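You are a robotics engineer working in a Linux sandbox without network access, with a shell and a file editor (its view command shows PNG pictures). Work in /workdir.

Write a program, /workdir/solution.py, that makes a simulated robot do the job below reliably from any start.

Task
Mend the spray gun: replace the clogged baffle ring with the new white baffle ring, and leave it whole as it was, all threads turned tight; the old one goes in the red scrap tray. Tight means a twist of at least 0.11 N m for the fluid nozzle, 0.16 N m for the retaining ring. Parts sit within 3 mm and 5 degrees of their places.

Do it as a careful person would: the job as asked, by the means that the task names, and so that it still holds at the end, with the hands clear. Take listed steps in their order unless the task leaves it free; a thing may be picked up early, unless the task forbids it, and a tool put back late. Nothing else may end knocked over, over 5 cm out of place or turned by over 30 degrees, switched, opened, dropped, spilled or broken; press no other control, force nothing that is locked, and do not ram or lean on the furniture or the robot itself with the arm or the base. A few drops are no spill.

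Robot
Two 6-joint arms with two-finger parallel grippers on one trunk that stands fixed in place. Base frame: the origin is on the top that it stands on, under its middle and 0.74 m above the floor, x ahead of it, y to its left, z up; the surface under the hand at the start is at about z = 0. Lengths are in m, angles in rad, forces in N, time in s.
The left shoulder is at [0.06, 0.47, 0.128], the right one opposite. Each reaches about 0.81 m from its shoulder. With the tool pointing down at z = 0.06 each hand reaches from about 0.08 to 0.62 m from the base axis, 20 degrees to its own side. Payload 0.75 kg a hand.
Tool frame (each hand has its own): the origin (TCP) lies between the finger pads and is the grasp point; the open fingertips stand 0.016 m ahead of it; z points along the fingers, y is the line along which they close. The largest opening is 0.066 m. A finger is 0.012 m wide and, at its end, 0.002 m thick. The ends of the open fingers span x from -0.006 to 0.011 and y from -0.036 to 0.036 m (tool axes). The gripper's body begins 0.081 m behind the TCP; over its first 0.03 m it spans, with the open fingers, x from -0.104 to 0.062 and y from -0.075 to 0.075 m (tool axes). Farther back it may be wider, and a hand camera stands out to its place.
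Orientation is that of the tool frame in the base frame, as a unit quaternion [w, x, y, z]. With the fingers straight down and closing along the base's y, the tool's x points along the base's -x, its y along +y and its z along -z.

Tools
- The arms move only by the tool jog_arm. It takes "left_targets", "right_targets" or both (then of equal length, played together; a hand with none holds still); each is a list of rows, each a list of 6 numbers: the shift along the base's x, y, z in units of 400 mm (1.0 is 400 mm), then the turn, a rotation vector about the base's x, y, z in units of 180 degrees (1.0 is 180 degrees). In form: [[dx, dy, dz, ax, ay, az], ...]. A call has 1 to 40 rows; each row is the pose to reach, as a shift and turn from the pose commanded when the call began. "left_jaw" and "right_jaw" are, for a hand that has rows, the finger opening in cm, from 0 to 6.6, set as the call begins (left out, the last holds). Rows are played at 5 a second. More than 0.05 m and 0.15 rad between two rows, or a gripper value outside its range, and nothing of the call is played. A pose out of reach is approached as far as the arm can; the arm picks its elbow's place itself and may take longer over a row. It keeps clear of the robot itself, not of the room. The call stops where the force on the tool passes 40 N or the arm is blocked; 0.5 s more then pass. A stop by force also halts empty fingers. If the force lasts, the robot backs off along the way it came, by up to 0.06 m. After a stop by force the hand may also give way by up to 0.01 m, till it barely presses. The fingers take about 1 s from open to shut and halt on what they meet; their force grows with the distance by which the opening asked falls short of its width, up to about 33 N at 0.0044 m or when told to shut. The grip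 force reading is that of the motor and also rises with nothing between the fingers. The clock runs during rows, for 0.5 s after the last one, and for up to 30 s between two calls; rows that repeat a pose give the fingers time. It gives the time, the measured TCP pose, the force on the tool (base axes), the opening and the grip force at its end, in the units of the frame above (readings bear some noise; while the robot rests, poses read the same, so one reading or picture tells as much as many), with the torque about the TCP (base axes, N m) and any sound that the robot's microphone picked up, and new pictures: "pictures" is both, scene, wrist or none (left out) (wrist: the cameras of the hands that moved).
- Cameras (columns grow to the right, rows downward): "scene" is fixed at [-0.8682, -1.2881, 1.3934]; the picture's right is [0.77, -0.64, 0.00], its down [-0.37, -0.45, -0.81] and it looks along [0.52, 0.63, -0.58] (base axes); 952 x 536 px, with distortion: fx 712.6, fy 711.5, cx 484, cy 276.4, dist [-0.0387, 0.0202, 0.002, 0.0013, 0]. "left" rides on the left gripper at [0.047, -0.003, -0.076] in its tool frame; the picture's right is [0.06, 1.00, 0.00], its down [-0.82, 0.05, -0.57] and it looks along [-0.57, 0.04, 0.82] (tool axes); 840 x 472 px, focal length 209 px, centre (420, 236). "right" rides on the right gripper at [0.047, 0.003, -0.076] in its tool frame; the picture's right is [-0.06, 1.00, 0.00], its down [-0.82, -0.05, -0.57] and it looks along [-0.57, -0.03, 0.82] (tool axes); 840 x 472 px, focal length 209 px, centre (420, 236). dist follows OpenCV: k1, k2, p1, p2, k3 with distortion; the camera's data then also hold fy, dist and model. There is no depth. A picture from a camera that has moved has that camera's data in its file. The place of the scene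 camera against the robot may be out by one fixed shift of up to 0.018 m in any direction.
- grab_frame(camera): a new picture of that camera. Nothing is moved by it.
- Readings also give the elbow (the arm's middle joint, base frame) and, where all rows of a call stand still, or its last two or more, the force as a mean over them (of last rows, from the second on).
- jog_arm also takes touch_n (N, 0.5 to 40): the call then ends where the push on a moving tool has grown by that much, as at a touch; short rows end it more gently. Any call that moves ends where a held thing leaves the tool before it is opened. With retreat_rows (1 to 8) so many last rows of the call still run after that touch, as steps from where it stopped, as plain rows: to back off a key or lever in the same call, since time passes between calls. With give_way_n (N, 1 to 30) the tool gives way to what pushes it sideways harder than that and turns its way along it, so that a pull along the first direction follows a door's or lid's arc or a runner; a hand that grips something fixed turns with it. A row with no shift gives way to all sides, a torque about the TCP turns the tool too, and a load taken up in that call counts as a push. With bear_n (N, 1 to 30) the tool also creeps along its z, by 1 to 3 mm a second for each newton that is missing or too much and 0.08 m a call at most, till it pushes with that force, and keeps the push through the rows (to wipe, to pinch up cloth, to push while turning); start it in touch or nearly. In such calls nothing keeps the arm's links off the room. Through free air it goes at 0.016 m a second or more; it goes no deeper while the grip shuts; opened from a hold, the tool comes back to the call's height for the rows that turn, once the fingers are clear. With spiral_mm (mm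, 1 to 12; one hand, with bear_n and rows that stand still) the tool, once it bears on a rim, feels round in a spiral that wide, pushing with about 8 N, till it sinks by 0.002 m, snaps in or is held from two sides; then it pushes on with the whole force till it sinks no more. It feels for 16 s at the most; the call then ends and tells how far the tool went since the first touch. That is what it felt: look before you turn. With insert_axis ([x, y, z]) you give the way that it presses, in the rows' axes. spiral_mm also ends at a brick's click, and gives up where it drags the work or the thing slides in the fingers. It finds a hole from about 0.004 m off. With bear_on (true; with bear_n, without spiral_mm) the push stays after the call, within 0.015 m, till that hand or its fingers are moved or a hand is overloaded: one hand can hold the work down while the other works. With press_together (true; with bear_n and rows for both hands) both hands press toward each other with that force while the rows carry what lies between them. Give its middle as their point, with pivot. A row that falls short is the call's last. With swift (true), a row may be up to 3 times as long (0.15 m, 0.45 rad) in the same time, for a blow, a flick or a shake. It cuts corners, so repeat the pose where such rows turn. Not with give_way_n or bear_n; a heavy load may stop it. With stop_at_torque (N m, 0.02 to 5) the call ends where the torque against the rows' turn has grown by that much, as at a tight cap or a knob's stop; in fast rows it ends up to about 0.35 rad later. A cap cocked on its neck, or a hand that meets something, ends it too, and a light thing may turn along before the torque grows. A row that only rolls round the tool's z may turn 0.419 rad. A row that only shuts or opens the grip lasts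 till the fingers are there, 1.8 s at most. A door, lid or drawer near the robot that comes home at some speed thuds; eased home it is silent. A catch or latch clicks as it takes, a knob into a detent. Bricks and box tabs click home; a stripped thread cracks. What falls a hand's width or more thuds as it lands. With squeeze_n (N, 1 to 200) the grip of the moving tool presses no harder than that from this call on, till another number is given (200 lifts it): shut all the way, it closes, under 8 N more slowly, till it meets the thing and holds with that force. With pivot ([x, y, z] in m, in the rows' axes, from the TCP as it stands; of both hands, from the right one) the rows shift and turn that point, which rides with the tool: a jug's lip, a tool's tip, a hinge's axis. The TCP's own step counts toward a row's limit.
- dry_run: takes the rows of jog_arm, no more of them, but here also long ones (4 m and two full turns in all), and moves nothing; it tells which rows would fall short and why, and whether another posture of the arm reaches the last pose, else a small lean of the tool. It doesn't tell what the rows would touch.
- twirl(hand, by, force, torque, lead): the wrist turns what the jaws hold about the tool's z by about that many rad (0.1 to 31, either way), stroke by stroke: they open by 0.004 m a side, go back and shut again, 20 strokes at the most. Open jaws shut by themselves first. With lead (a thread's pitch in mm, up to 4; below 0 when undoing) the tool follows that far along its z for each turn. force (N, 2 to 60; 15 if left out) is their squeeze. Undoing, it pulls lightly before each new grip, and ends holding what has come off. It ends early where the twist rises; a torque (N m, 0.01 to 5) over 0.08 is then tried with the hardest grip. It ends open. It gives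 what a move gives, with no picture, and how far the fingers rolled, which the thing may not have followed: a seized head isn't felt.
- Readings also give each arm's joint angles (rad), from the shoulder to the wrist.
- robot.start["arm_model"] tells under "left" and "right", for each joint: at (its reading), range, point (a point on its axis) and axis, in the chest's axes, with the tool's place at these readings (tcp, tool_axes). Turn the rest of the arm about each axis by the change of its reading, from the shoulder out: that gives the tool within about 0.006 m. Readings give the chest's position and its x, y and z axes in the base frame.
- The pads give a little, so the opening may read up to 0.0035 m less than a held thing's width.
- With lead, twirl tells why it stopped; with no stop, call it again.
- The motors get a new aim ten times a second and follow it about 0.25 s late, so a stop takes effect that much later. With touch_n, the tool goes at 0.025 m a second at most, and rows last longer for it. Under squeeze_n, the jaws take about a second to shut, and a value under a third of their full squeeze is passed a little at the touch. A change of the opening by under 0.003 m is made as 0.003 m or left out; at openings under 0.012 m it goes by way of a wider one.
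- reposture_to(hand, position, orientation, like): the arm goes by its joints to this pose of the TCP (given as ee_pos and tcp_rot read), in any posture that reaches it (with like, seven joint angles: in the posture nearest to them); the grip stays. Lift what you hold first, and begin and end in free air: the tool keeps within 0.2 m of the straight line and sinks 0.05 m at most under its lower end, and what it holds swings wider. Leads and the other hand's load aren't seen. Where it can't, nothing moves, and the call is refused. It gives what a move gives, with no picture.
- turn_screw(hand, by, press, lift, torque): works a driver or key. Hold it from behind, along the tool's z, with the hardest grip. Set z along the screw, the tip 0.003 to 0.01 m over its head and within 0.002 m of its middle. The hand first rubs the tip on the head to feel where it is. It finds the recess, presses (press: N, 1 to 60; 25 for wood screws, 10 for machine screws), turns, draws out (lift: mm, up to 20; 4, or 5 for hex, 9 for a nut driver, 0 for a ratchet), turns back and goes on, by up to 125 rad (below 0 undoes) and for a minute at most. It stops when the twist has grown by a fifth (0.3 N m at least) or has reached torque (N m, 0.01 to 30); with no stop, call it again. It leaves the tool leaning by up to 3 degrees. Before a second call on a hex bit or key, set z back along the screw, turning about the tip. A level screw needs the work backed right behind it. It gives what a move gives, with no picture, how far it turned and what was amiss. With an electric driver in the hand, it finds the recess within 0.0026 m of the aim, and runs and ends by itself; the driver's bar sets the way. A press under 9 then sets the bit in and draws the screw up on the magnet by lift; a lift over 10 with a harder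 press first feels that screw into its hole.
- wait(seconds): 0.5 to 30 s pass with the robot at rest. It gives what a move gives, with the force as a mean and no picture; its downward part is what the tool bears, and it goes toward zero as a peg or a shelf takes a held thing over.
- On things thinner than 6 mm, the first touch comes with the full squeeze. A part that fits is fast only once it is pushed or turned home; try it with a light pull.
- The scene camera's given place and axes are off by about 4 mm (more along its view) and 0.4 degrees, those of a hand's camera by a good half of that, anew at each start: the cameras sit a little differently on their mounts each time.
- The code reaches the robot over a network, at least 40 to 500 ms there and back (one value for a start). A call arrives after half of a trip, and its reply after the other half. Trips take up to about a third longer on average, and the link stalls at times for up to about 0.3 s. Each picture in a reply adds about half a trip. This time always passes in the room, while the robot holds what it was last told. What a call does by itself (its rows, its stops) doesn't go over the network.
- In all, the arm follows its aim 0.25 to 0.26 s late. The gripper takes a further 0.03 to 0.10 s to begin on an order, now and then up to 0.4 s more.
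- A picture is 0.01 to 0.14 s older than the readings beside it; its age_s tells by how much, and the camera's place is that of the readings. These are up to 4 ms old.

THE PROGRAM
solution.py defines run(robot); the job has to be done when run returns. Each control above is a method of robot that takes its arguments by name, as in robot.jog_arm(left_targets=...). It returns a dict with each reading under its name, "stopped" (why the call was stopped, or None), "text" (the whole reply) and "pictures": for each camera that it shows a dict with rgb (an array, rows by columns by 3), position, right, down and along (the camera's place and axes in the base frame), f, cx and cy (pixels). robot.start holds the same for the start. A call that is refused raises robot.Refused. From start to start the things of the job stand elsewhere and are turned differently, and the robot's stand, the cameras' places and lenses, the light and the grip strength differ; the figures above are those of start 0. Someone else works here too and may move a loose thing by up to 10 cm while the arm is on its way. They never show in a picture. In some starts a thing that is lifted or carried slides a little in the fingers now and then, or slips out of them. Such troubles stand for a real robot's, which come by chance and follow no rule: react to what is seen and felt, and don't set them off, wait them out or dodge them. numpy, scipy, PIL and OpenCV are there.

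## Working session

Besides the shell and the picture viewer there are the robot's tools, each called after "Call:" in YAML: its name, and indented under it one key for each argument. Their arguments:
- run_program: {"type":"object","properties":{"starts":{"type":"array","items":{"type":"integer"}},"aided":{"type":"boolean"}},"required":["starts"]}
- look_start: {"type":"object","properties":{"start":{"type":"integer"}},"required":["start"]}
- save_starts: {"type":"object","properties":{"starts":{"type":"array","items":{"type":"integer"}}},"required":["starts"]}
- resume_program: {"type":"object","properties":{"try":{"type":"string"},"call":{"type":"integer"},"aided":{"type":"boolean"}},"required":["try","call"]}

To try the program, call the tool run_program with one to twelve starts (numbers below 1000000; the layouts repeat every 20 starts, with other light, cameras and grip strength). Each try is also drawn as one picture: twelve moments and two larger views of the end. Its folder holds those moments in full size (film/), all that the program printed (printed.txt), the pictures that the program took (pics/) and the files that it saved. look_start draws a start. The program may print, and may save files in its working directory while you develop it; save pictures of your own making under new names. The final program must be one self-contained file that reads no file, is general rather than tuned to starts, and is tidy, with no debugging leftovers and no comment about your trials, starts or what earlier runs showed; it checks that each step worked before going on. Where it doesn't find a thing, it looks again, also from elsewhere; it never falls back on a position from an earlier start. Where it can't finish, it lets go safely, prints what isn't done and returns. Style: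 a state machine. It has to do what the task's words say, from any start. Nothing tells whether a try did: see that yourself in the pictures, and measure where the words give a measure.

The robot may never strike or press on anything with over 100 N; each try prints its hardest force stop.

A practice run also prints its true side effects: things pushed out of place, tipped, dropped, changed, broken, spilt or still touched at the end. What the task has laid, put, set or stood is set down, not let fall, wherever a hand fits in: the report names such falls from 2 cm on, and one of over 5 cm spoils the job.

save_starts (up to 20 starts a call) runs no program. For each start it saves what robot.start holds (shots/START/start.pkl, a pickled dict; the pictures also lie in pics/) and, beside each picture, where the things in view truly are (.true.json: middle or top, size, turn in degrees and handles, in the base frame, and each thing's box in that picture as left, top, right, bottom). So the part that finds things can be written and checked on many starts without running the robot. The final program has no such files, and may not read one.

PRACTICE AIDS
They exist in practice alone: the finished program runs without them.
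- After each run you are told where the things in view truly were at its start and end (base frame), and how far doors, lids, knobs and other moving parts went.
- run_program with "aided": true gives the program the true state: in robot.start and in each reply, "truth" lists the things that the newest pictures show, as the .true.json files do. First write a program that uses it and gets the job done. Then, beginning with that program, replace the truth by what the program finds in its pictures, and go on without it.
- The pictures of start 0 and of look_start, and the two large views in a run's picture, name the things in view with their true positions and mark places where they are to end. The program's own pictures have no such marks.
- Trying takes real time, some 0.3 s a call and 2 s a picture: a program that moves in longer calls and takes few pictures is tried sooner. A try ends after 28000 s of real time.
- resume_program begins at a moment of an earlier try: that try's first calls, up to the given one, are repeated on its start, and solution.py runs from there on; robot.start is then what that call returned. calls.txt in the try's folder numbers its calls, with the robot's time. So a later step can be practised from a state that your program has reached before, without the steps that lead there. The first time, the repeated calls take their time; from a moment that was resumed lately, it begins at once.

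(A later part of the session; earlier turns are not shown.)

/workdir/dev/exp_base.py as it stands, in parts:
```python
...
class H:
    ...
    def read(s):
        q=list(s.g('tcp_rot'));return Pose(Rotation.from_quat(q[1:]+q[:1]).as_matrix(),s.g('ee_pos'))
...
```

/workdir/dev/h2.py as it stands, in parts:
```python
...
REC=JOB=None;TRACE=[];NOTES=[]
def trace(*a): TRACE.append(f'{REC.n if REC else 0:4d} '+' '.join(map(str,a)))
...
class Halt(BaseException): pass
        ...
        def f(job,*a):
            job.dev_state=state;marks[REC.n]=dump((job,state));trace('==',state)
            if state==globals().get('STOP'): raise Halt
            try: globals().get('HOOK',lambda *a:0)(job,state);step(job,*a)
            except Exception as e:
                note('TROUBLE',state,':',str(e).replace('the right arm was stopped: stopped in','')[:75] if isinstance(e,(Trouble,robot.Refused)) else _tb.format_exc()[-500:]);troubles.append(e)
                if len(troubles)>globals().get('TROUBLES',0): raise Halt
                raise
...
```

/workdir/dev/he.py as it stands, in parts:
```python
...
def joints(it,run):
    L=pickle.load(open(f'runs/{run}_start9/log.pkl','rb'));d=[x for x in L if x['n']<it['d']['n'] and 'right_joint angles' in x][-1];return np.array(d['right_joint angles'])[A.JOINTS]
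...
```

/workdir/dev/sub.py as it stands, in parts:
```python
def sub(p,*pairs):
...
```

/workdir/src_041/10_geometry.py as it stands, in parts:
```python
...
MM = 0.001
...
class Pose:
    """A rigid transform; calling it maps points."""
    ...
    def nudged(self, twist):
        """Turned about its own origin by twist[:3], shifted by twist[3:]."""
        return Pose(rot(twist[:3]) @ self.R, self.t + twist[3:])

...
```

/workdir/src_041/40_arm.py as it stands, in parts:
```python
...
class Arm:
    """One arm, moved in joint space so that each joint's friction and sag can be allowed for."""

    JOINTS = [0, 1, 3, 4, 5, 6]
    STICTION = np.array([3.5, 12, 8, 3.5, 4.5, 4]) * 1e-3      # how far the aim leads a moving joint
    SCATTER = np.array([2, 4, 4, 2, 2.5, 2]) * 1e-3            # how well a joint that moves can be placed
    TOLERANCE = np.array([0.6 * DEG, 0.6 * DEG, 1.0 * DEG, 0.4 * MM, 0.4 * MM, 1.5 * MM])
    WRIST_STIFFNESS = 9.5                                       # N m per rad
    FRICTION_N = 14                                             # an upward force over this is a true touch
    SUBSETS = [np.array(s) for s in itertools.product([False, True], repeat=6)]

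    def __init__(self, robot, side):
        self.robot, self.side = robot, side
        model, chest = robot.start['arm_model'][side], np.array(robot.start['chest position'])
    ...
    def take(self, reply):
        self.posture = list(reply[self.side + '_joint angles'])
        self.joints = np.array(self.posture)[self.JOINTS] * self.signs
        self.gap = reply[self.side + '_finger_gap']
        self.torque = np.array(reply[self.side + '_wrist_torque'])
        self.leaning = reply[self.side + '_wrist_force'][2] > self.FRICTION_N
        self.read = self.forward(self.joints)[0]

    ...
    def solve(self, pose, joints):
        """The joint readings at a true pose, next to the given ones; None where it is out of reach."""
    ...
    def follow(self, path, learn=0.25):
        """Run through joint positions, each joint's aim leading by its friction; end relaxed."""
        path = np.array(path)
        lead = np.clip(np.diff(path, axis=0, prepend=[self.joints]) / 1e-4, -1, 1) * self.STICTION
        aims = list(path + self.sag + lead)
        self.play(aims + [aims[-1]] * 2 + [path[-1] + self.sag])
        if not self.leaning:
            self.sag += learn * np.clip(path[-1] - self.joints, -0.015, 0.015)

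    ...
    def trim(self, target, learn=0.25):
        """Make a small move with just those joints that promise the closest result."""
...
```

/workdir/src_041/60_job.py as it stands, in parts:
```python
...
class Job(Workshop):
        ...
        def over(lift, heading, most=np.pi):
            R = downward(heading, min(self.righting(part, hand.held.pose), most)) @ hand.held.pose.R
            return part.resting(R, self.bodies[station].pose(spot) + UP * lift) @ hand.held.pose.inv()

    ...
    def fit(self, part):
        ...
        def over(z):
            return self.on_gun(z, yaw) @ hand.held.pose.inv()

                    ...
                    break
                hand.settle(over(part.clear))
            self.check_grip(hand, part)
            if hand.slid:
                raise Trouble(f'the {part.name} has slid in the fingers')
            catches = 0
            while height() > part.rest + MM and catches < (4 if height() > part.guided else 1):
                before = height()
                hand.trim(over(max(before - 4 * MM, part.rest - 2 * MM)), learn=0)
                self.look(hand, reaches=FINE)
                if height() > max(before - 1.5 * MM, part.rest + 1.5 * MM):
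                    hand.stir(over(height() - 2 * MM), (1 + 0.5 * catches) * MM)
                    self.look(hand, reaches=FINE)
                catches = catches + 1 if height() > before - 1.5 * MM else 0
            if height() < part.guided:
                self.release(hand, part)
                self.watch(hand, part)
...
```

```bash
cd /workdir; awk '$1>=830 && $1<=1090' runs/042_start343/trace.txt | grep -v stir | sed 's/ \+/ /g' | sed -E 's/ rel.*\| held//; s/ in\[.*true//' | cut -c1-90 | awk 'NR%2==0' | paste - - | head -50
```

```text
 833 r look3[ 0.4 -0.3 164.9] tl[0.2 0.2] [217. 24.] z165 y68 t1	 837 r look3[ -0.4 1.8 169.1] tl[0.2 0.2] [220. 24.] z170 y68 t1
 841 r look3[ 0.7 -0.1 165.4] tl[-0.5 0.5] [217. 24.] z166 y68 t0	 845 r look3[ 0.8 0.5 161.8] tl[-0.3 -0.3] [218. 23.] z162 y68 t1
 849 r look3[ 0.5 0.1 159.5] tl[0.1 0.3] [218. 24.] z160 y67 t0	 853 r look3[ -0.3 -1.3 159.7] tl[0.4 0.4] [217. 25.] z160 y67 t1
 857 r look3[ 0. 1.1 159.8] tl[ 0.2 -1. ] [218. 24.] z160 y68 t1	 861 r look3[ 0.6 1.3 160.7] tl[ 0.4 -0.3] [218. 23.] z161 y67 t0
 865 r look3[ 0.5 2. 158.8] tl[ 0.1 -0.1] [219. 23.] z160 y68 t0	 869 r look3[ 1. -0.3 158.7] tl[-0. 0.5] [217. 23.] z160 y68 t0
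 873 r look3[ 0.7 0.5 157.8] tl[0. 0.1] [218. 24.] z158 y68 t0	 877 r look3[ 1.3 0.4 156.4] tl[-0.4 0.6] [218. 23.] z157 y68 t0
 881 r look3[ 0.9 0.1 160. ] tl[ 0.3 -0.3] [217. 23.] z160 y68 t1	 885 r look3[ 1. 0.2 160.5] tl[ 0.1 -0.3] [217. 23.] z161 y68 t0
 889 r look3[ 0.8 -0.6 160.6] tl[-0.1 0.3] [217. 24.] z161 y68 t0	 902 r look8[ 12.2 -29.3 200.6] tl[-0.4 0.5] [186. 23.] z202 y69 t1
 909 r look3[ -1. -0.5 195.5] tl[-0.3 -0.3] [218. 26.] z196 y69 t1	 922 r look3[ -0.4 -0. 194.2] tl[ 0. -0.3] [218. 25.] z195 y69 t1
 926 r look3[ 0.7 1.1 192.4] tl[-0.3 -0.3] [219. 23.] z193 y68 t1	 930 r look3[ -0. -0. 190.3] tl[-0.1 0.2] [218. 24.] z191 y69 t0
 934 r look3[ 0.7 -0.5 183.7] tl[-0.6 -0.1] [217. 24.] z184 y69 t1	 938 r look3[ 0.1 0.4 182.4] tl[ 0.1 -0.4] [218. 24.] z183 y69 t0
 942 r look3[ -0.4 1.8 181.5] tl[-0. 0.5] [220. 24.] z182 y69 t0	 946 r look3[ 0.7 1. 176.9] tl[-0.1 0.3] [219. 23.] z178 y69 t0
 950 r look3[ 0.1 1. 172.1] tl[ 0.1 -1.3] [218. 24.] z173 y70 t0	 954 r look3[ 0.1 0.2 171. ] tl[0.1 0.3] [218. 24.] z172 y70 t1
 958 r look3[ 0.4 2. 171.6] tl[0.3 0.1] [219. 23.] z172 y70 t0	 962 r look3[ 0.5 0.4 171.5] tl[0.2 0.5] [218. 24.] z172 y70 t1
 966 r look3[ 0.9 0.2 166.7] tl[-0.5 0.8] [218. 23.] z167 y70 t1	 970 r look3[ 0.4 0.2 165.5] tl[-0.6 0.8] [218. 24.] z166 y70 t1
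 974 r look3[ 1.4 -0.2 162.3] tl[-0.6 0.7] [217. 23.] z163 y70 t1	 978 r look3[ 0.1 0.2 160.5] tl[ 0.3 -0. ] [218. 24.] z161 y70 t1
 982 r look3[ -0.3 -0.2 159.3] tl[0.3 1. ] [218. 25.] z160 y70 t1	 986 r look3[ 0.1 1.5 160. ] tl[ 0.3 -0.1] [219. 24.] z161 y70 t1
 990 r look3[ 0.4 0.5 158.2] tl[0.1 0.4] [218. 24.] z159 y70 t1	 994 r look3[ 0.5 0.7 158.3] tl[0.5 0.3] [218. 23.] z159 y70 t1
 998 r look3[ 0.4 1.4 158.5] tl[0.2 0.3] [219. 23.] z159 y70 t1	1002 r look3[ 0.8 0.6 158.6] tl[0. 0.3] [218. 23.] z159 y70 t1
1016 r look8[ 12.3 -30.2 201.7] tl[0. 1.4] [185. 24.] z203 y70 t1	1023 r look3[ -0.4 -0.2 193.2] tl[-0.4 -0.9] [217. 25.] z194 y70 t1
1032 r look3[ 0.5 -0.1 194.3] tl[-0.6 -0.7] [217. 24.] z195 y69 t1	1037 r look3[ 0.8 0.9 184.3] tl[-0.7 -1.4] [218. 23.] z184 y70 t1
1041 r look3[ 0.5 0.4 175. ] tl[-0.6 -1.1] [218. 24.] z176 y69 t1	1045 r look3[ -0.8 -0.3 165.3] tl[-0.1 -0.9] [217. 25.] z166 y70 t0
1049 r look3[ -0.4 0.4 163.7] tl[ 0.3 -0.2] [218. 25.] z165 y70 t0	1053 r look3[ 0.2 -0.2 157.9] tl[-0.6 0.6] [218. 25.] z159 y70 t1
1057 r look3[ 0.2 -0.3 146.8] tl[-0.4 0.6] [217. 24.] z148 y70 t0	1061 r look3[ 0.2 0.3 142.5] tl[-0.8 -0.1] [218. 24.] z143 y71 t1
1065 r look8 True rel[ 1.3 -6.8 160.7] h180 GUN41/56 NOZ12/16 CAP57/96 RIN39/45 | ring[ -0	1066 r look8 True rel[ 1.4 -6.7 160.7] h180 GUN41/56 NOZ16/16 RIN39/43 CAP86/95 | cap[ 0. 
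1073 l look16 True rel[ -7.3 -5.5 229.9] h165 GUN51/73 NOZ16/16 CAP81/100 RIN51/60 | ring[	1077 l look8 True rel[ 1.4 -1.2 194.7] h164 GUN60/82 NOZ16/16 RIN45/55 CAP81/96 | cap[ 0.2
1084 grip air cap 27.0	1087 == tighten the ring
```

```bash
cd /workdir; cat >> dev/h2.py <<'EOF'
_follow=Arm.follow
def _follow2(self,path,learn=0.25):
    q0=self.joints.copy();s0=self.sag.copy();_follow(self,path,learn)
    REC.log[-1]['follow']=dict(q0=q0,q=self.joints.copy(),path=np.array(path),sag=s0,learn=learn,state=JOB.dev_state,station=self.station and self.station.name,side=self.side,held=bool(self.held))
Arm.follow=_follow2
EOF
cat > dev/fr.py <<'EOF'
# fr.py RUN... : joint residuals (aim at its extreme minus where the joint came to rest), from the rows
import pickle,numpy as np,sys,glob,types
sys.path.insert(0,'/workdir')
src=''.join(open(f).read() for f in sorted(glob.glob('/workdir/src/[1-6]*')));S=types.ModuleType('S');exec(src,S.__dict__)
np.set_printoptions(precision=1,suppress=True,linewidth=220)
def load(r):
    L=pickle.load(open(r+'/log.pkl','rb'));rob=types.SimpleNamespace(start=L[0]);A={s:S.Arm(rob,s) for s in('left','right')};out=[]
    T=open(r+'/trace.txt').read().split('\n');marks=[(int(l[:5]),l[8:]) for l in T if l[5:7]=='==']
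    for d in L[1:]:
        a=d['args']
        if d['call']=='reposture_to':
            h=A[a['hand']];w,x,y,z=a['orientation'];h.command=S.Pose(S.Rotation.from_quat([x,y,z,w]).as_matrix(),a['position']);h.take(d);h.aim=h.solve(h.command,h.joints)
        elif d['call']=='jog_arm':
            s='left' if 'left_targets' in a else 'right';h=A[s];rows=np.array(a[s+'_targets']);q0=h.joints
            P=[h.command.nudged(np.r_[w[3:]*np.pi,w[:3]*.4]) for w in rows];h.take(d)
            aims=[h.solve(p,h.joints) for p in P[-2:]] if len(P)>1 else [None]
            h.command=h.read if d['stopped'] else P[-1]
            if all(x is not None for x in aims): out.append(dict(n=d['n'],side=s,q0=q0,q=h.joints,lead=aims[0],end=aims[1],rows=len(rows),F=np.array(d[s+'_wrist_force']),z=h.read.t[2],jaw=s+'_jaw' in a,state=[m for k,m in marks if k<d['n']][-1]))
    return out
if __name__=='__main__':
    for e in load(glob.glob(f'/workdir/runs/{sys.argv[1]}*')[0]):
        if int(sys.argv[2])<=e['n']<=int(sys.argv[3]):
            print(e['n'],e['rows'],'z%.0f'%(e['z']*1e3),'moved',(e['q']-e['q0'])[1:3]*1e3,'lead-q',(e['lead']-e['q'])[1:3]*1e3,'end-q',(e['end']-e['q'])[1:3]*1e3,'Fz %.0f'%e['F'][2])
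EOF
python3 dev/fr.py 042_start343 670 835
```

```text
670 6 z41 moved [-19.   0.] lead-q [-18.1  -5. ] end-q [-6.1 -5. ] Fz 0
671 6 z46 moved [-19.  -2.] lead-q [-19.5  -3. ] end-q [-7.5 -3. ] Fz -2
672 11 z238 moved [-216. -487.] lead-q [ -2.4 -14.9] end-q [-14.4  -6.9] Fz -1
673 40 z239 moved [ 584. -674.] lead-q [-13.   -2.9] end-q [  3.  -25.5] Fz -7
674 14 z239 moved [ 191. -284.] lead-q [ -4.8 -15.2] end-q [-16.8  -7.2] Fz -3
675 4 z230 moved [ 0. 29.] lead-q [-33.2  -1.5] end-q [-21.2  -9.5] Fz -7
678 7 z221 moved [-16.  58.] lead-q [-33.4   0.7] end-q [-21.4  -7.3] Fz 0
680 5 z224 moved [  94. -164.] lead-q [  0.4 -26.2] end-q [-11.6 -18.2] Fz -8
681 6 z226 moved [ 0. -5.] lead-q [-17.8  -4.8] end-q [-17.8  -4.8] Fz 5
683 8 z216 moved [ 0. 33.] lead-q [-17.8   4.7] end-q [-17.8  -3.3] Fz 1
685 6 z211 moved [ 0. 16.] lead-q [-17.8  -2. ] end-q [-17.8 -10. ] Fz -8
687 6 z208 moved [5. 0.] lead-q [-3.5 -7.2] end-q [-15.5  -7.2] Fz -0
689 6 z205 moved [ 0. 12.] lead-q [-17.8   1.7] end-q [-17.8  -6.3] Fz -7
691 6 z201 moved [ 0. 14.] lead-q [-17.8   0.1] end-q [-17.8  -7.9] Fz -7
693 6 z200 moved [0. 1.] lead-q [-17.8  12.7] end-q [-17.8   4.7] Fz -8
695 29 z197 moved [-8. 25.] lead-q [-36.7   8.9] end-q [-24.7   0.9] Fz -8
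697 6 z192 moved [ 0. 16.] lead-q [-17.8  -2.4] end-q [-17.8 -10.4] Fz -2
699 6 z188 moved [ 0. 15.] lead-q [-17.8  -1.2] end-q [-17.8  -9.2] Fz -2
701 6 z184 moved [5. 4.] lead-q [ -3.8 -11.2] end-q [-15.8 -11.2] Fz 2
703 6 z184 moved [0. 0.] lead-q [-15.8 -11.2] end-q [-15.8 -11.2] Fz -3
705 7 z243 moved [  57. -297.] lead-q [ -3.3 -18.7] end-q [-15.3 -10.7] Fz 0
706 30 z244 moved [-926. 1187.] lead-q [-14.3   1.2] end-q [-2.3 -6.8] Fz 1
707 5 z201 moved [ 14. 131.] lead-q [2.1 6.8] end-q [-9.9 -1.2] Fz 0
709 6 z201 moved [0. 0.] lead-q [-9.9 -1.2] end-q [-9.9 -1.2] Fz -2
710 8 z88 moved [302. 124.] lead-q [1.5 3.6] end-q [-10.5  -4.4] Fz -3
712 5 z50 moved [69. 66.] lead-q [3.8 4.4] end-q [-8.2 -3.6] Fz -1
713 5 z50 moved [0. 0.] lead-q [-9.  -4.2] end-q [-9.  -4.2] Fz -4
714 5 z50 moved [0. 0.] lead-q [-9.  -4.2] end-q [-9.  -4.2] Fz -4
716 4 z39 moved [25. 16.] lead-q [7.  1.2] end-q [-5.  -6.8] Fz -2
718 8 z28 moved [38.  0.] lead-q [ 0.8 -4.9] end-q [-11.2  -4.9] Fz -4
719 5 z28 moved [0. 0.] lead-q [-8.8 -4.9] end-q [-8.8 -4.9] Fz -0
720 5 z27 moved [0. 2.] lead-q [-8.8 -6.9] end-q [-8.8 -6.9] Fz -0
721 5 z27 moved [0. 0.] lead-q [-8.8 -5.4] end-q [-8.8 -5.4] Fz -1
723 5 z27 moved [0. 0.] lead-q [-8.8 -5.4] end-q [-8.8 -5.4] Fz -0
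724 6 z27 moved [-1.  0.] lead-q [-7.8 -5.4] end-q [-7.8 -5.4] Fz 2
725 6 z32 moved [-16.   0.] lead-q [-18.2  -5.4] end-q [-6.2 -5.4] Fz -1
726 6 z39 moved [-23.   0.] lead-q [-14.6  -5.4] end-q [-2.6 -5.4] Fz 1
727 12 z241 moved [-237. -466.] lead-q [-14.9  -8.7] end-q [-2.9 -0.7] Fz 2
728 27 z243 moved [  747. -1021.] lead-q [-7.3 -7.3] end-q [-19.3   0.7] Fz 5
729 4 z235 moved [-7. 41.] lead-q [-32.2  -1.3] end-q [-20.2  -9.3] Fz -7
732 8 z226 moved [ 21. -10.] lead-q [-9.4  3.3] end-q [-21.4   3.3] Fz 5
733 5 z223 moved [ 0. 10.] lead-q [-19.1   0. ] end-q [-19.1  -8. ] Fz 2
734 5 z223 moved [0. 0.] lead-q [-19.1  -5.2] end-q [-19.1  -5.2] Fz -8
736 5 z226 moved [ 29. -57.] lead-q [-9.  -1.3] end-q [-21.    6.7] Fz -0
738 8 z217 moved [ 0. 33.] lead-q [-19.6   7.7] end-q [-19.6  -0.3] Fz -9
739 5 z218 moved [ 0. -2.] lead-q [-19.6   0.3] end-q [-19.6   0.3] Fz 0
741 5 z216 moved [0. 4.] lead-q [-19.6  -5.2] end-q [-19.6  -5.2] Fz -3
742 5 z216 moved [0. 0.] lead-q [-19.6  -2.2] end-q [-19.6  -2.2] Fz 2
743 5 z216 moved [0. 1.] lead-q [-19.6  -3.2] end-q [-19.6  -3.2] Fz 6
745 5 z214 moved [0. 7.] lead-q [-19.6  -9.5] end-q [-19.6  -9.5] Fz -8
746 5 z211 moved [-3. 14.] lead-q [-34.2 -18.2] end-q [-22.2 -18.2] Fz 1
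747 6 z214 moved [-2. -7.] lead-q [-40.   -0.7] end-q [-28.   -0.7] Fz -5
748 5 z216 moved [-2. -1.] lead-q [-36.8  -5. ] end-q [-24.8  -5. ] Fz 5
750 5 z215 moved [0. 3.] lead-q [-22.8  -8.7] end-q [-22.8  -8.7] Fz -8
751 5 z216 moved [ 0. -5.] lead-q [-22.8  -1.5] end-q [-22.8  -1.5] Fz -7
752 5 z213 moved [ 0. 10.] lead-q [-22.8 -15.2] end-q [-22.8 -15.2] Fz -0
753 6 z215 moved [-3. -1.] lead-q [-39.4  -6.7] end-q [-27.4  -6.7] Fz 7
754 5 z214 moved [-2.  7.] lead-q [-22.  -14.5] end-q [-22.  -14.5] Fz -7
755 5 z216 moved [ 0. -9.] lead-q [-23.5 -15. ] end-q [-23.5  -7. ] Fz 7
756 6 z212 moved [ 0. 16.] lead-q [-23.5  -7.6] end-q [-23.5 -15.6] Fz -7
758 6 z210 moved [0. 5.] lead-q [-23.5   6.7] end-q [-23.5  -1.3] Fz -8
760 29 z210 moved [-21.  37.] lead-q [-35.7   4.6] end-q [-23.7  -3.4] Fz -8
762 6 z204 moved [ 0. 20.] lead-q [-23.5  -7.9] end-q [-23.5 -15.9] Fz -6
764 6 z204 moved [ 0. -3.] lead-q [-5.4 -5.7] end-q [-17.4  -5.7] Fz -2
766 29 z205 moved [-12.  19.] lead-q [-30.8   0.4] end-q [-18.8  -7.6] Fz 4
768 6 z206 moved [ 0. -3.] lead-q [-3.5 -5.7] end-q [-15.5  -5.7] Fz -8
770 29 z203 moved [4. 3.] lead-q [-33.2  -5.9] end-q [-21.2 -13.9] Fz -6
772 6 z203 moved [0. 0.] lead-q [-3.  -8.7] end-q [-15.   -8.7] Fz -6
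774 29 z200 moved [0. 9.] lead-q [-34.1  -4.8] end-q [-22.1 -12.8] Fz -4
776 6 z199 moved [0. 5.] lead-q [ -5.1 -13.7] end-q [-17.1 -13.7] Fz -0
778 6 z199 moved [0. 0.] lead-q [-3.9 -8.7] end-q [-15.9  -8.7] Fz -0
780 29 z197 moved [-2. 11.] lead-q [-33.5  -5.1] end-q [-21.5 -13.1] Fz -1
782 6 z197 moved [0. 0.] lead-q [-5.3 -8.7] end-q [-17.3  -8.7] Fz -6
784 29 z195 moved [-2.  8.] lead-q [-34.3   1.1] end-q [-22.3  -6.9] Fz -3
786 6 z196 moved [ 0. -1.] lead-q [-5.4 -7.7] end-q [-17.4  -7.7] Fz -7
788 29 z195 moved [-2.  5.] lead-q [-33.6   1.4] end-q [-21.6  -6.6] Fz -3
790 6 z196 moved [ 0. -2.] lead-q [-5.4 -6.7] end-q [-17.4  -6.7] Fz -6
792 29 z196 moved [-1.  0.] lead-q [-30.7  -0.8] end-q [-18.7  -8.8] Fz -4
794 6 z196 moved [ 1. -2.] lead-q [-5.9 -6.7] end-q [-17.9  -6.7] Fz -0
796 29 z192 moved [ 0. 16.] lead-q [-33.6  -9.7] end-q [-21.6 -17.7] Fz -4
798 6 z190 moved [0. 4.] lead-q [ -4.  -12.7] end-q [-16.  -12.7] Fz -2
800 29 z187 moved [-5. 19.] lead-q [-32.9  -8.2] end-q [-20.9 -16.2] Fz -4
802 6 z187 moved [0. 1.] lead-q [-3.8 -9.7] end-q [-15.8  -9.7] Fz -5
804 29 z186 moved [-3.  9.] lead-q [-32.8  -3.1] end-q [-20.8 -11.1] Fz -6
806 6 z186 moved [ 0. -3.] lead-q [-4.  -5.7] end-q [-16.   -5.7] Fz -5
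808 29 z187 moved [-4.  8.] lead-q [-30.7  -1.6] end-q [-18.7  -9.6] Fz -4
810 6 z187 moved [0. 0.] lead-q [-4.1 -8.7] end-q [-16.1  -8.7] Fz -6
812 29 z187 moved [ 0. -1.] lead-q [-30.   -2.7] end-q [-18.  -10.7] Fz -5
814 6 z186 moved [2. 0.] lead-q [-6.2 -8.7] end-q [-18.2  -8.7] Fz 3
816 29 z185 moved [0. 3.] lead-q [-31.6  -2.8] end-q [-19.6 -10.8] Fz -4
818 6 z185 moved [0. 0.] lead-q [-3.5 -8.7] end-q [-15.5  -8.7] Fz -5
820 29 z186 moved [ 3. -9.] lead-q [-34.8   7.5] end-q [-22.8  -0.5] Fz -3
822 6 z187 moved [ 0. -5.] lead-q [-5.1 -3.7] end-q [-17.1  -3.7] Fz -1
824 29 z187 moved [0. 0.] lead-q [-32.7   2.1] end-q [-20.7  -5.9] Fz -5
826 6 z187 moved [0. 0.] lead-q [-5.2 -8.7] end-q [-17.2  -8.7] Fz 4
828 29 z190 moved [-7.  5.] lead-q [-25.5  -3.6] end-q [-13.5 -11.6] Fz 4
830 6 z188 moved [2. 0.] lead-q [-6.  -8.7] end-q [-18.   -8.7] Fz -2
832 29 z187 moved [2. 2.] lead-q [-31.9  -4. ] end-q [-19.9 -12. ] Fz -4
834 6 z190 moved [  0. -10.] lead-q [-3.9  1.3] end-q [-15.9   1.3] Fz -7
```

```bash
cd /workdir; cat > /tmp/f2.py <<'EOF'
import sys;sys.path.insert(0,'/workdir/dev')
from fr import *
for r in sorted(glob.glob('/workdir/runs/039*')+glob.glob('/workdir/runs/040*')+glob.glob('/workdir/runs/042*')):
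    E=[e for e in load(r) if e['side']=='right' and not e['jaw']]
    s=r.split('/')[-1].ljust(13)
    for name,sel in(('gun',lambda e:0.16<e['z']<0.235 and e['rows']<9),('brd',lambda e:e['z']<0.1 and e['rows']<9)):
        s+=name
        for j in(0,1,2,4):
            b=[]
            for sg in(1,-1):
                v=[(e['lead']-e['q'])[j]*1e3 for e in E if sel(e) and (e['lead']-e['end'])[j]*sg>2e-3 and (e['q']-e['q0'])[j]*sg>3e-3]
                b.append((np.median(v),np.std(v)) if len(v)>2 else (np.nan,np.nan))
            s+=' %5.1f±%4.1f(%.0f)'%((b[0][0]+b[1][0])/2,(b[0][0]-b[1][0])/2,(b[0][1]+b[1][1])/2)
        s+=' | '
    print(s)
EOF
python3 /tmp/f2.py 2>&1 | grep -v Warn
```

```text
039_start13  gun   0.4± 2.1(2) -16.8±13.5(3)  -8.4± 7.5(4)   0.7± 3.2(3) | brd  -0.3± 2.7(2) -12.5±11.0(3)  -7.3± 7.2(2)   1.1± 4.1(2) | 
039_start14  gun  -1.0± 1.5(2) -18.7±13.0(3)  -6.7± 8.0(5)  -1.1± 2.9(3) | brd  -0.6± 2.1(3) -11.6±10.2(5)  -7.1± 9.2(4)  -1.7± 3.6(3) | 
039_start15  gun   0.1± 3.5(2) -21.0±13.6(4)  -6.9± 8.5(6)  -2.3± 3.4(4) | brd  -0.0± 1.4(2) -16.9±12.6(3)  -4.7± 7.9(2)  -0.6± 3.8(3) | 
039_start6   gun  -0.5± 1.4(2) -21.3±14.3(4)  -8.9± 7.2(5)  -0.5± 3.2(4) | brd  -1.9± 3.0(2) -14.8±10.9(3)  -6.9± 7.5(3)  -0.1± 3.7(2) | 
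040_start16  gun  -1.0± 2.3(2) -19.3±13.3(4) -10.0± 9.0(5)  -0.3± 3.2(4) | brd   0.7± 1.0(3) -11.3± 9.4(4)  -6.1± 8.0(6)  -3.1± 3.8(3) | 
040_start17  gun  -1.3± 2.0(2) -17.6±14.8(3)  -9.7± 8.7(4)   0.5± 3.7(3) | brd  -1.0± 2.7(2) -13.2±11.8(3)  -7.9± 7.6(3)  -1.9± 3.6(3) | 
040_start18  gun  -0.6± 1.1(3) -17.4±12.5(4)  -5.5± 8.4(4)  -4.1± 3.5(3) | brd   0.7± 3.4(4)  -4.2± 7.8(4)  -5.8± 5.1(3)  -3.9± 5.1(4) | 
040_start19  gun   0.2± 1.7(3) -16.0±13.4(3) -11.0± 6.8(4)   1.1± 2.9(3) | brd   2.1± 2.2(4) -10.6±10.1(4) -10.4± 7.3(5)   1.2± 4.6(3) | 
040_start22  gun  -0.9± 2.1(3) -13.5±13.6(3) -12.3± 7.6(4)   0.7± 3.7(3) | brd  -1.3± 3.2(4)  -8.7±10.7(5)  -9.0± 8.2(3)   0.1± 4.1(3) | 
040_start24  gun   0.9± 1.6(2) -19.1±13.8(3)  -7.5± 6.0(3)  -0.3± 3.4(5) | brd   0.1± 3.6(2) -13.2±10.7(3)  -8.1± 7.0(2)   0.6± 4.1(3) | 
040_start29  gun  -0.4± 1.8(2) -17.8±13.2(3) -11.4± 9.1(5)   1.4± 2.5(3) | brd  -0.1± 3.1(4)  -6.5± 8.3(4)  -8.7± 7.7(3)  -0.7± 3.0(3) | 
040_start33  gun   1.3± 1.7(2) -16.3±13.6(2)  -7.6± 7.7(3)  -2.1± 3.2(3) | brd   1.0± 2.4(1) -11.1±10.5(3)  -5.9± 7.7(2)  -2.7± 3.7(2) | 
042_start221 gun   0.6± 0.9(2) -21.7±13.2(5)  -6.1± 5.0(7)  -0.4± 1.4(4) | brd  -0.9± 1.5(5)  -8.3± 8.3(5)  -7.6± 7.7(3)   0.0± 3.9(3) | 
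042_start343 gun   1.3± 2.7(2) -20.3±13.9(5)  -6.2± 7.0(8)  -2.7± 2.8(5) | brd  -0.9± 1.6(3) -10.1± 9.8(4)  -6.8± 9.0(3)  -2.1± 4.0(4) | 
042_start851 gun  -1.0± 2.2(2) -20.2±14.2(4)  -9.4± 5.7(5)   0.3± 2.9(4) | brd   0.0± 3.2(2) -10.2±11.6(4)  -9.8± 6.8(3)   1.7± 3.9(3) | 
```

```bash
cd /workdir; cat > /tmp/f3.py <<'EOF'
import pickle,numpy as np,glob
np.set_printoptions(precision=1,suppress=True,linewidth=220)
for r in sorted(glob.glob('/workdir/runs/040*')+glob.glob('/workdir/runs/042*')):
    L=pickle.load(open(r+'/log.pkl','rb'));D=[];P=[]
    for a,b in zip(L,L[1:]):
        if b['call']=='grab_frame' and 'right' in b['pictures'] and a['call']=='jog_arm':
            if 'right_joint angles' in b: D.append(np.subtract(b['right_joint angles'],a['right_joint angles'])*1e3);P.append((b['n'],b['time']-a['time']))
    D=np.array(D)
    print(r[-12:],len(D),list(L[6].keys())[:0],D.std(0) if len(D) else 0,abs(D).max(0) if len(D) else 0,(abs(D[:,3])>3).sum(),np.median([p[1] for p in P]))
    if r.endswith('343'):
        for p,d in zip(P,D):
            if 730<p[0]<800: print(p[0],d[[1,3,5]],end='; ')
        print()
print([k for k in L[5]],L[5]['call'])
EOF
python3 /tmp/f3.py 2>&1 | grep -v Warn
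```

```text
Traceback (most recent call last):
  File "/tmp/f3.py", line 9, in <module>
    print(r[-12:],len(D),list(L[6].keys())[:0],D.std(0) if len(D) else 0,abs(D).max(0) if len(D) else 0,(abs(D[:,3])>3).sum(),np.median([p[1] for p in P]))
                                                                                                             ~^^^^^
IndexError: too many indices for array: array is 1-dimensional, but 2 were indexed
```

```bash
cd /workdir; cat > /tmp/f3.py <<'EOF'
import pickle,numpy as np,glob
from scipy.spatial.transform import Rotation as Ro
np.set_printoptions(precision=1,suppress=True,linewidth=220)
for r in sorted(glob.glob('/workdir/runs/040*')+glob.glob('/workdir/runs/042*')):
    L=pickle.load(open(r+'/log.pkl','rb'));D=[];P=[]
    for a,b in zip(L,L[1:]):
        if b['call']=='grab_frame' and 'right' in b['pictures'] and a['call']=='jog_arm':
            w,x,y,z=a['right_tcp_rot'];R=Ro.from_quat([x,y,z,w]).as_matrix();p=b['pictures']['right']
            D.append((np.array(p['position'])-a['right_ee_pos']-R@[.047,.003,-.076])*1e3);P.append(b['n']);k=b
    D=np.array(D);n=np.linalg.norm(D,axis=1)
    print(r[-12:],len(D),D.std(0),abs(D).max(0),(n>1).sum(),(n>2).sum())
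    if r.endswith('343'):
        for p,d in zip(P,D):
            if 730<p<800: print(p,d,end='; ')
        print()
print(k.keys(),k['pictures']['right'])
EOF
python3 /tmp/f3.py 2>&1 | grep -v Warn
```

```text
/040_start16 175 [0.2 0.2 0.2] [1.1 1.4 1.4] 113 0
/040_start17 185 [0.2 0.2 0.2] [0.5 1.4 0.9] 67 0
/040_start18 188 [0.2 0.2 0.2] [1.7 1.  1.3] 177 0
/040_start19 186 [0.2 0.2 0.2] [1.3 1.7 2. ] 185 1
/040_start22 191 [0.2 0.2 0.1] [1.1 1.5 1.1] 172 0
/040_start24 177 [0.2 0.2 0.1] [1.5 1.2 1.1] 176 0
/040_start29 195 [0.2 0.2 0.2] [1.5 1.5 1.2] 144 0
/040_start33 184 [0.2 0.2 0.2] [0.6 1.6 1.1] 170 0
042_start221 213 [0.2 0.2 0.2] [1.6 1.3 2.1] 212 5
042_start343 301 [0.2 0.2 0.2] [1.2 1.3 2. ] 208 1
735 [ 0.4 -0.6  0.5]; 737 [ 0.8 -0.6  0.5]; 740 [ 0.7 -0.6  0.6]; 744 [ 0.8 -0.7  0.4]; 749 [ 0.5 -0.8  0.4]; 757 [ 0.2 -0.8  0.8]; 759 [ 0.6 -0.4  1.2]; 761 [ 0.3 -0.7  1.4]; 763 [ 0.4 -0.7  0.6]; 765 [ 0.3 -0.6  0.5]; 767 [ 0.5 -0.4  0.8]; 769 [ 0.5 -0.6  0.6]; 771 [ 0.5 -1.   0.5]; 773 [ 0.6 -0.8  0.5]; 775 [ 0.6 -0.9  0.3]; 777 [ 0.6 -0.7  0.5]; 779 [ 0.5 -0.8  0.5]; 781 [ 0.1 -0.2  0.6]; 783 [ 0.4 -0.6  0.6]; 785 [ 0.7 -0.5  0.7]; 787 [ 0.5 -0.6  0.8]; 789 [ 0.7 -0.8  0.7]; 791 [ 0.6 -0.6  0.6]; 793 [ 0.5 -0.5  0.7]; 795 [ 0.7 -0.3  0.3]; 797 [ 0.1 -1.3  0.7]; 799 [ 1.  -0.2  0.8]; 
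042_start851 172 [0.2 0.2 0.2] [0.8 1.4 1.8] 102 1
dict_keys(['stopped', 'taken', 'truth', 'pictures', 'call', 'args', 'n', 'shape', 'tag', 'state', 'fit', 'gap', 'bodies', 'held', 'focus']) {'position': array([ 0.2, -0.1,  0.2]), 'right': array([-0.6,  0.8, -0. ]), 'down': array([0.6, 0.5, 0.6]), 'along': array([ 0.5,  0.3, -0.8]), 'f': 208.9, 'cx': 420.0, 'cy': 236.0, 'age_s': 0.045, 'sum': 2058570}
```

```bash
cd /workdir; grep -v 'jog_arm$\|grab_frame$' runs/041_start343/calls.txt | head; ls runs/041_start343/pics | grep json | sort -n | head -3; python3 - <<'EOF'
import glob,json,re,numpy as np
np.set_printoptions(precision=0,suppress=True)
F=sorted(glob.glob('/workdir/runs/041_start343/pics/*.json'),key=lambda f:int(re.findall(r'/(\d+)_',f)[-1]))
print(open(F[5]).read()[:500])
s=''
for f in F[:75]:
    j=json.load(open(f));s+=f"{f.split('/')[-1][:5]}{np.array(j['position'])*1000} "
print(s)
EOF
awk '$1<=40' runs/042_start343/trace.txt | cut -c1-200
```

```text
1 0.9 s reposture_to
3 3.6 s reposture_to
139 278.5 s reposture_to
000_left.json
000_right.json
000_scene.json
{"position": [0.1323, -0.1186, 0.3469], "right": [0.0569, 0.9983, 0.0077], "down": [0.8173, -0.051, 0.5739], "along": [0.5734, -0.0263, -0.8189], "f": 208.9, "cx": 420.0, "cy": 236.0, "age_s": 0.019}
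000_l[239. 206. 380.] 000_s[-305.  451.  800.] 000_r[237. -56. 380.] 006_r[240. -50. 365.] 010_r[ 132. -118.  347.] 011_r[ 132. -119.  347.] 012_l[200. 422. 367.] 016_l[134. 118. 344.] 017_l[134. 118. 344.] 018_r[ 199. -424.  371.] 020_r[ 199. -424.  371.] 022_l[200. 423. 366.] 027_r[ 186. -248.  274.] 028_r[ 186. -248.  274.] 030_r[ 204. -243.  196.] 031_r[ 204. -243.  196.] 032_r[ 204. -243.  196.] 038_r[135.  26. 304.] 050_l[261.  23. 304.] 052_l[260.  24. 305.] 055_l[259.  10. 241.] 057_l[250.  -9. 240.] 061_l[251.  -7. 229.] 064_l[251.  -7. 230.] 070_l[206. -26. 229.] 073_l[251.  -8. 231.] 079_l[250.  -8. 231.] 080_l[250.  -8. 231.] 081_l[250.  -8. 231.] 086_l[206. -25. 230.] 089_l[249.  -7. 231.] 092_l[250.  -7. 233.] 094_l[250.  -7. 233.] 095_l[250.  -7. 233.] 101_l[205. -25. 232.] 104_l[250.  -8. 235.] 107_l[250.  -7. 236.] 108_l[250.  -7. 236.] 109_l[250.  -7. 236.] 114_l[204. -25. 235.] 117_l[249.  -8. 238.] 125_l[249.  -7. 237.] 126_l[249.  -7. 237.] 127_l[249.  -7. 237.] 132_l[204. -25. 235.] 137_r[198.  51. 318.] 139_r[198.  51. 319.] 145_r[202.  54. 266.] 148_r[201.  54. 256.] 152_r[202.  54. 249.] 176_r[ 195. -116.  172.] 177_r[ 195. -116.  172.] 182_r[212. -72. 231.] 183_r[212. -72. 231.] 187_r[240. -42. 332.] 190_r[235. -42. 165.] 191_r[235. -42. 165.] 195_r[238. -53. 135.] 197_r[237. -52. 123.] 201_r[238. -52. 113.] 213_r[234. -56. 335.] 216_r[233. -50. 166.] 217_r[233. -50. 166.] 219_r[235. -56. 134.] 223_r[235. -57. 122.] 232_r[237. -60. 110.] 246_r[ 265. -379.  275.] 248_r[ 259. -384.  178.] 249_r[ 259. -384.  178.] 252_r[ 258. -420.   84.] 255_r[ 253. -417.   67.] 260_r[ 250. -377.  168.] 261_r[ 250. -377.  168.] 262_r[ 250. -377.  168.] 264_r[ 259. -381.  276.] 
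   0 == find the things
  15 r sight spray gun True [181.3  20.3] -106 err[-0.3  0.4 -0.   0.   0.   4.2]
  16 r sight parts board True [ 232.  -250.8] 104 err[0.2 0.8 0.  0.  0.  1.9]
  18 l sight scrap tray True [216.  308.2] 58 err[-0.3  0.7 -0.   0.   0.  -0.4]
  21 r sight parts board True [ 248.9 -246. ] 104 err[ 0.   0.4 -0.   0.   0.  -0.9] rel[  0.4  16.4 197.7] h0 
  24 r look16  rel[  3.7  -3.8 120.2] h-0 BOA72/72
  26 r look16 True rel[ -3.4   3.8 120.2] h-0 BOA72/72 NEW111/111 | ring[-75.   20.   14.4] y0.1 true [ 255. -174.] z14 y-81 t0
  26 == unscrew the ring
  30 r sight spray gun True [215.   29.2] -106 err[-1.4  1.2 -0.   0.   0.   2.9] rel[ 16.9 -29.9 228.5] h-15 
  32 r look16 True rel[ 19.4 -31.7 224.6] h-15 GUN43/81 NOZ16/16 CAP84/93 RIN41/52 | ring[ -0.1   0.1 136. ] true [218.  25.] z137 y-111 t0
  34 r look8 True rel[ -2.   -2.3 163.6] h-15 GUN53/85 NOZ16/16 CAP70/84 RIN34/52 | ring[ -0.1   0.1 135.9] true [218.  25.] z137 y-111 t0
  36 r look8 True rel[ -2.3  -1.9 166. ] h-77 GUN45/61 NOZ15/16 CAP80/92 RIN40/53 | ring[ -0.    0.  136.3] true [218.  25.] z137 y-111 t0
```

```bash
cd /workdir; python3 - <<'EOF'
import cv2,numpy as np
ims=[cv2.imread(f'runs/041_start343/pics/{n}_right.png')[0:330,220:620] for n in(176,190,197,201,216,223,232,248)]
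cv2.imwrite('v/a.png',np.vstack([np.hstack(ims[:4]),np.hstack(ims[4:])]))
EOF
```

```text
(no output)
```

View /workdir/v/a.png

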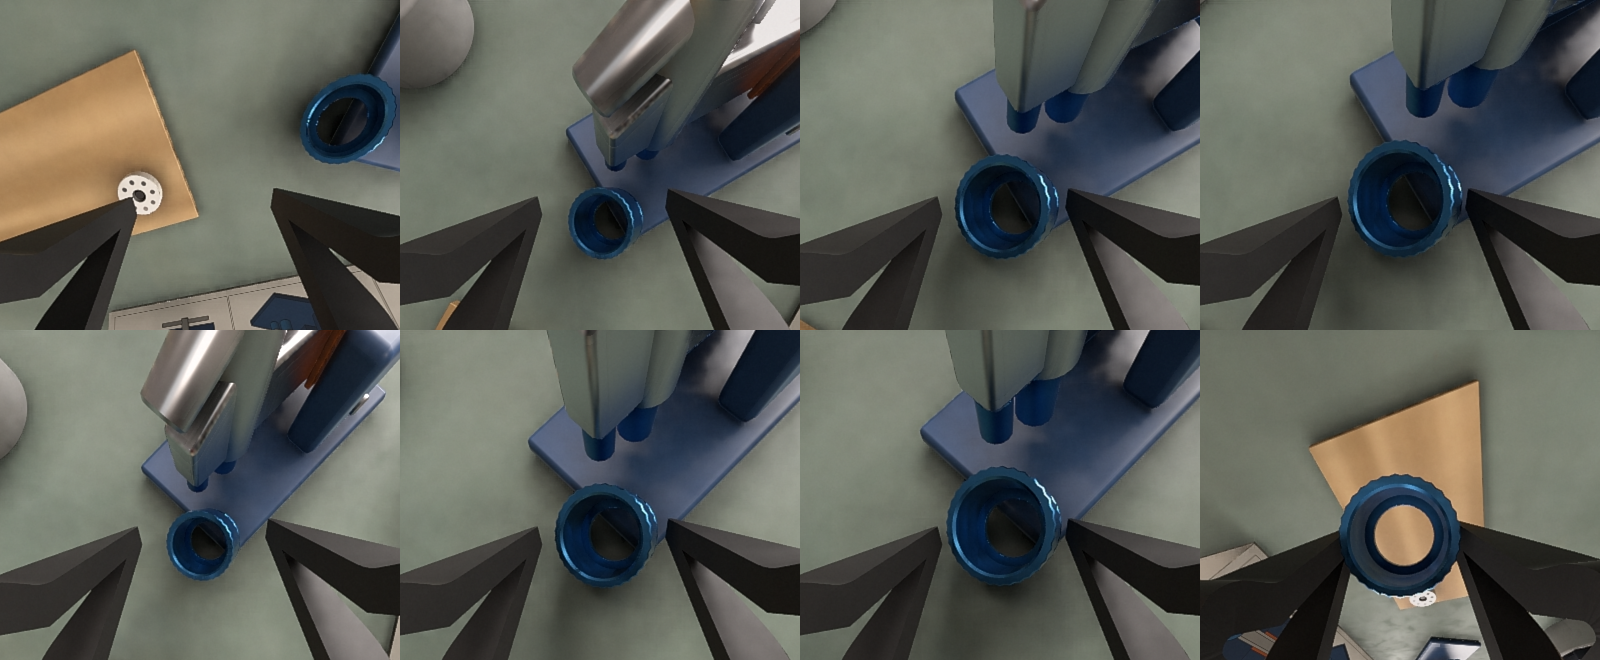

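```bash
cd /workdir; cat > /tmp/e.py <<'EOF'
import sys; sys.path.insert(0,'dev')
from sub import sub
sub('src/40_arm.py',
("""    STICTION = np.array([3.5, 12, 8, 3.5, 4.5, 4]) * 1e-3      # how far the aim leads a moving joint
""","""    STICTION = np.array([3.5, 6.5, 8, 3.5, 4.5, 4]) * 1e-3     # how far the aim leads a moving joint
    BURDEN = np.array([0, 0.36, 0, 0, 0, 0])                    # and how much farther for each radian of sag
"""),
("""        lead = np.clip(np.diff(path, axis=0, prepend=[self.joints]) / 1e-4, -1, 1) * self.STICTION
""","""        friction = self.STICTION + self.BURDEN * np.clip(-self.sag, 0.005, 0.025)
        lead = np.clip(np.diff(path, axis=0, prepend=[self.joints]) / 1e-4, -1, 1) * friction
"""))
sub('src/60_job.py',
("hand.trim(over(max(before - 4 * MM, part.rest - 2 * MM)), learn=0)","hand.trim(over(max(before - 4 * MM, part.rest - 2 * MM)))"))
EOF
python3 /tmp/e.py; bash dev/b.sh 'TROUBLES=12'
```

```text
(no output)
```

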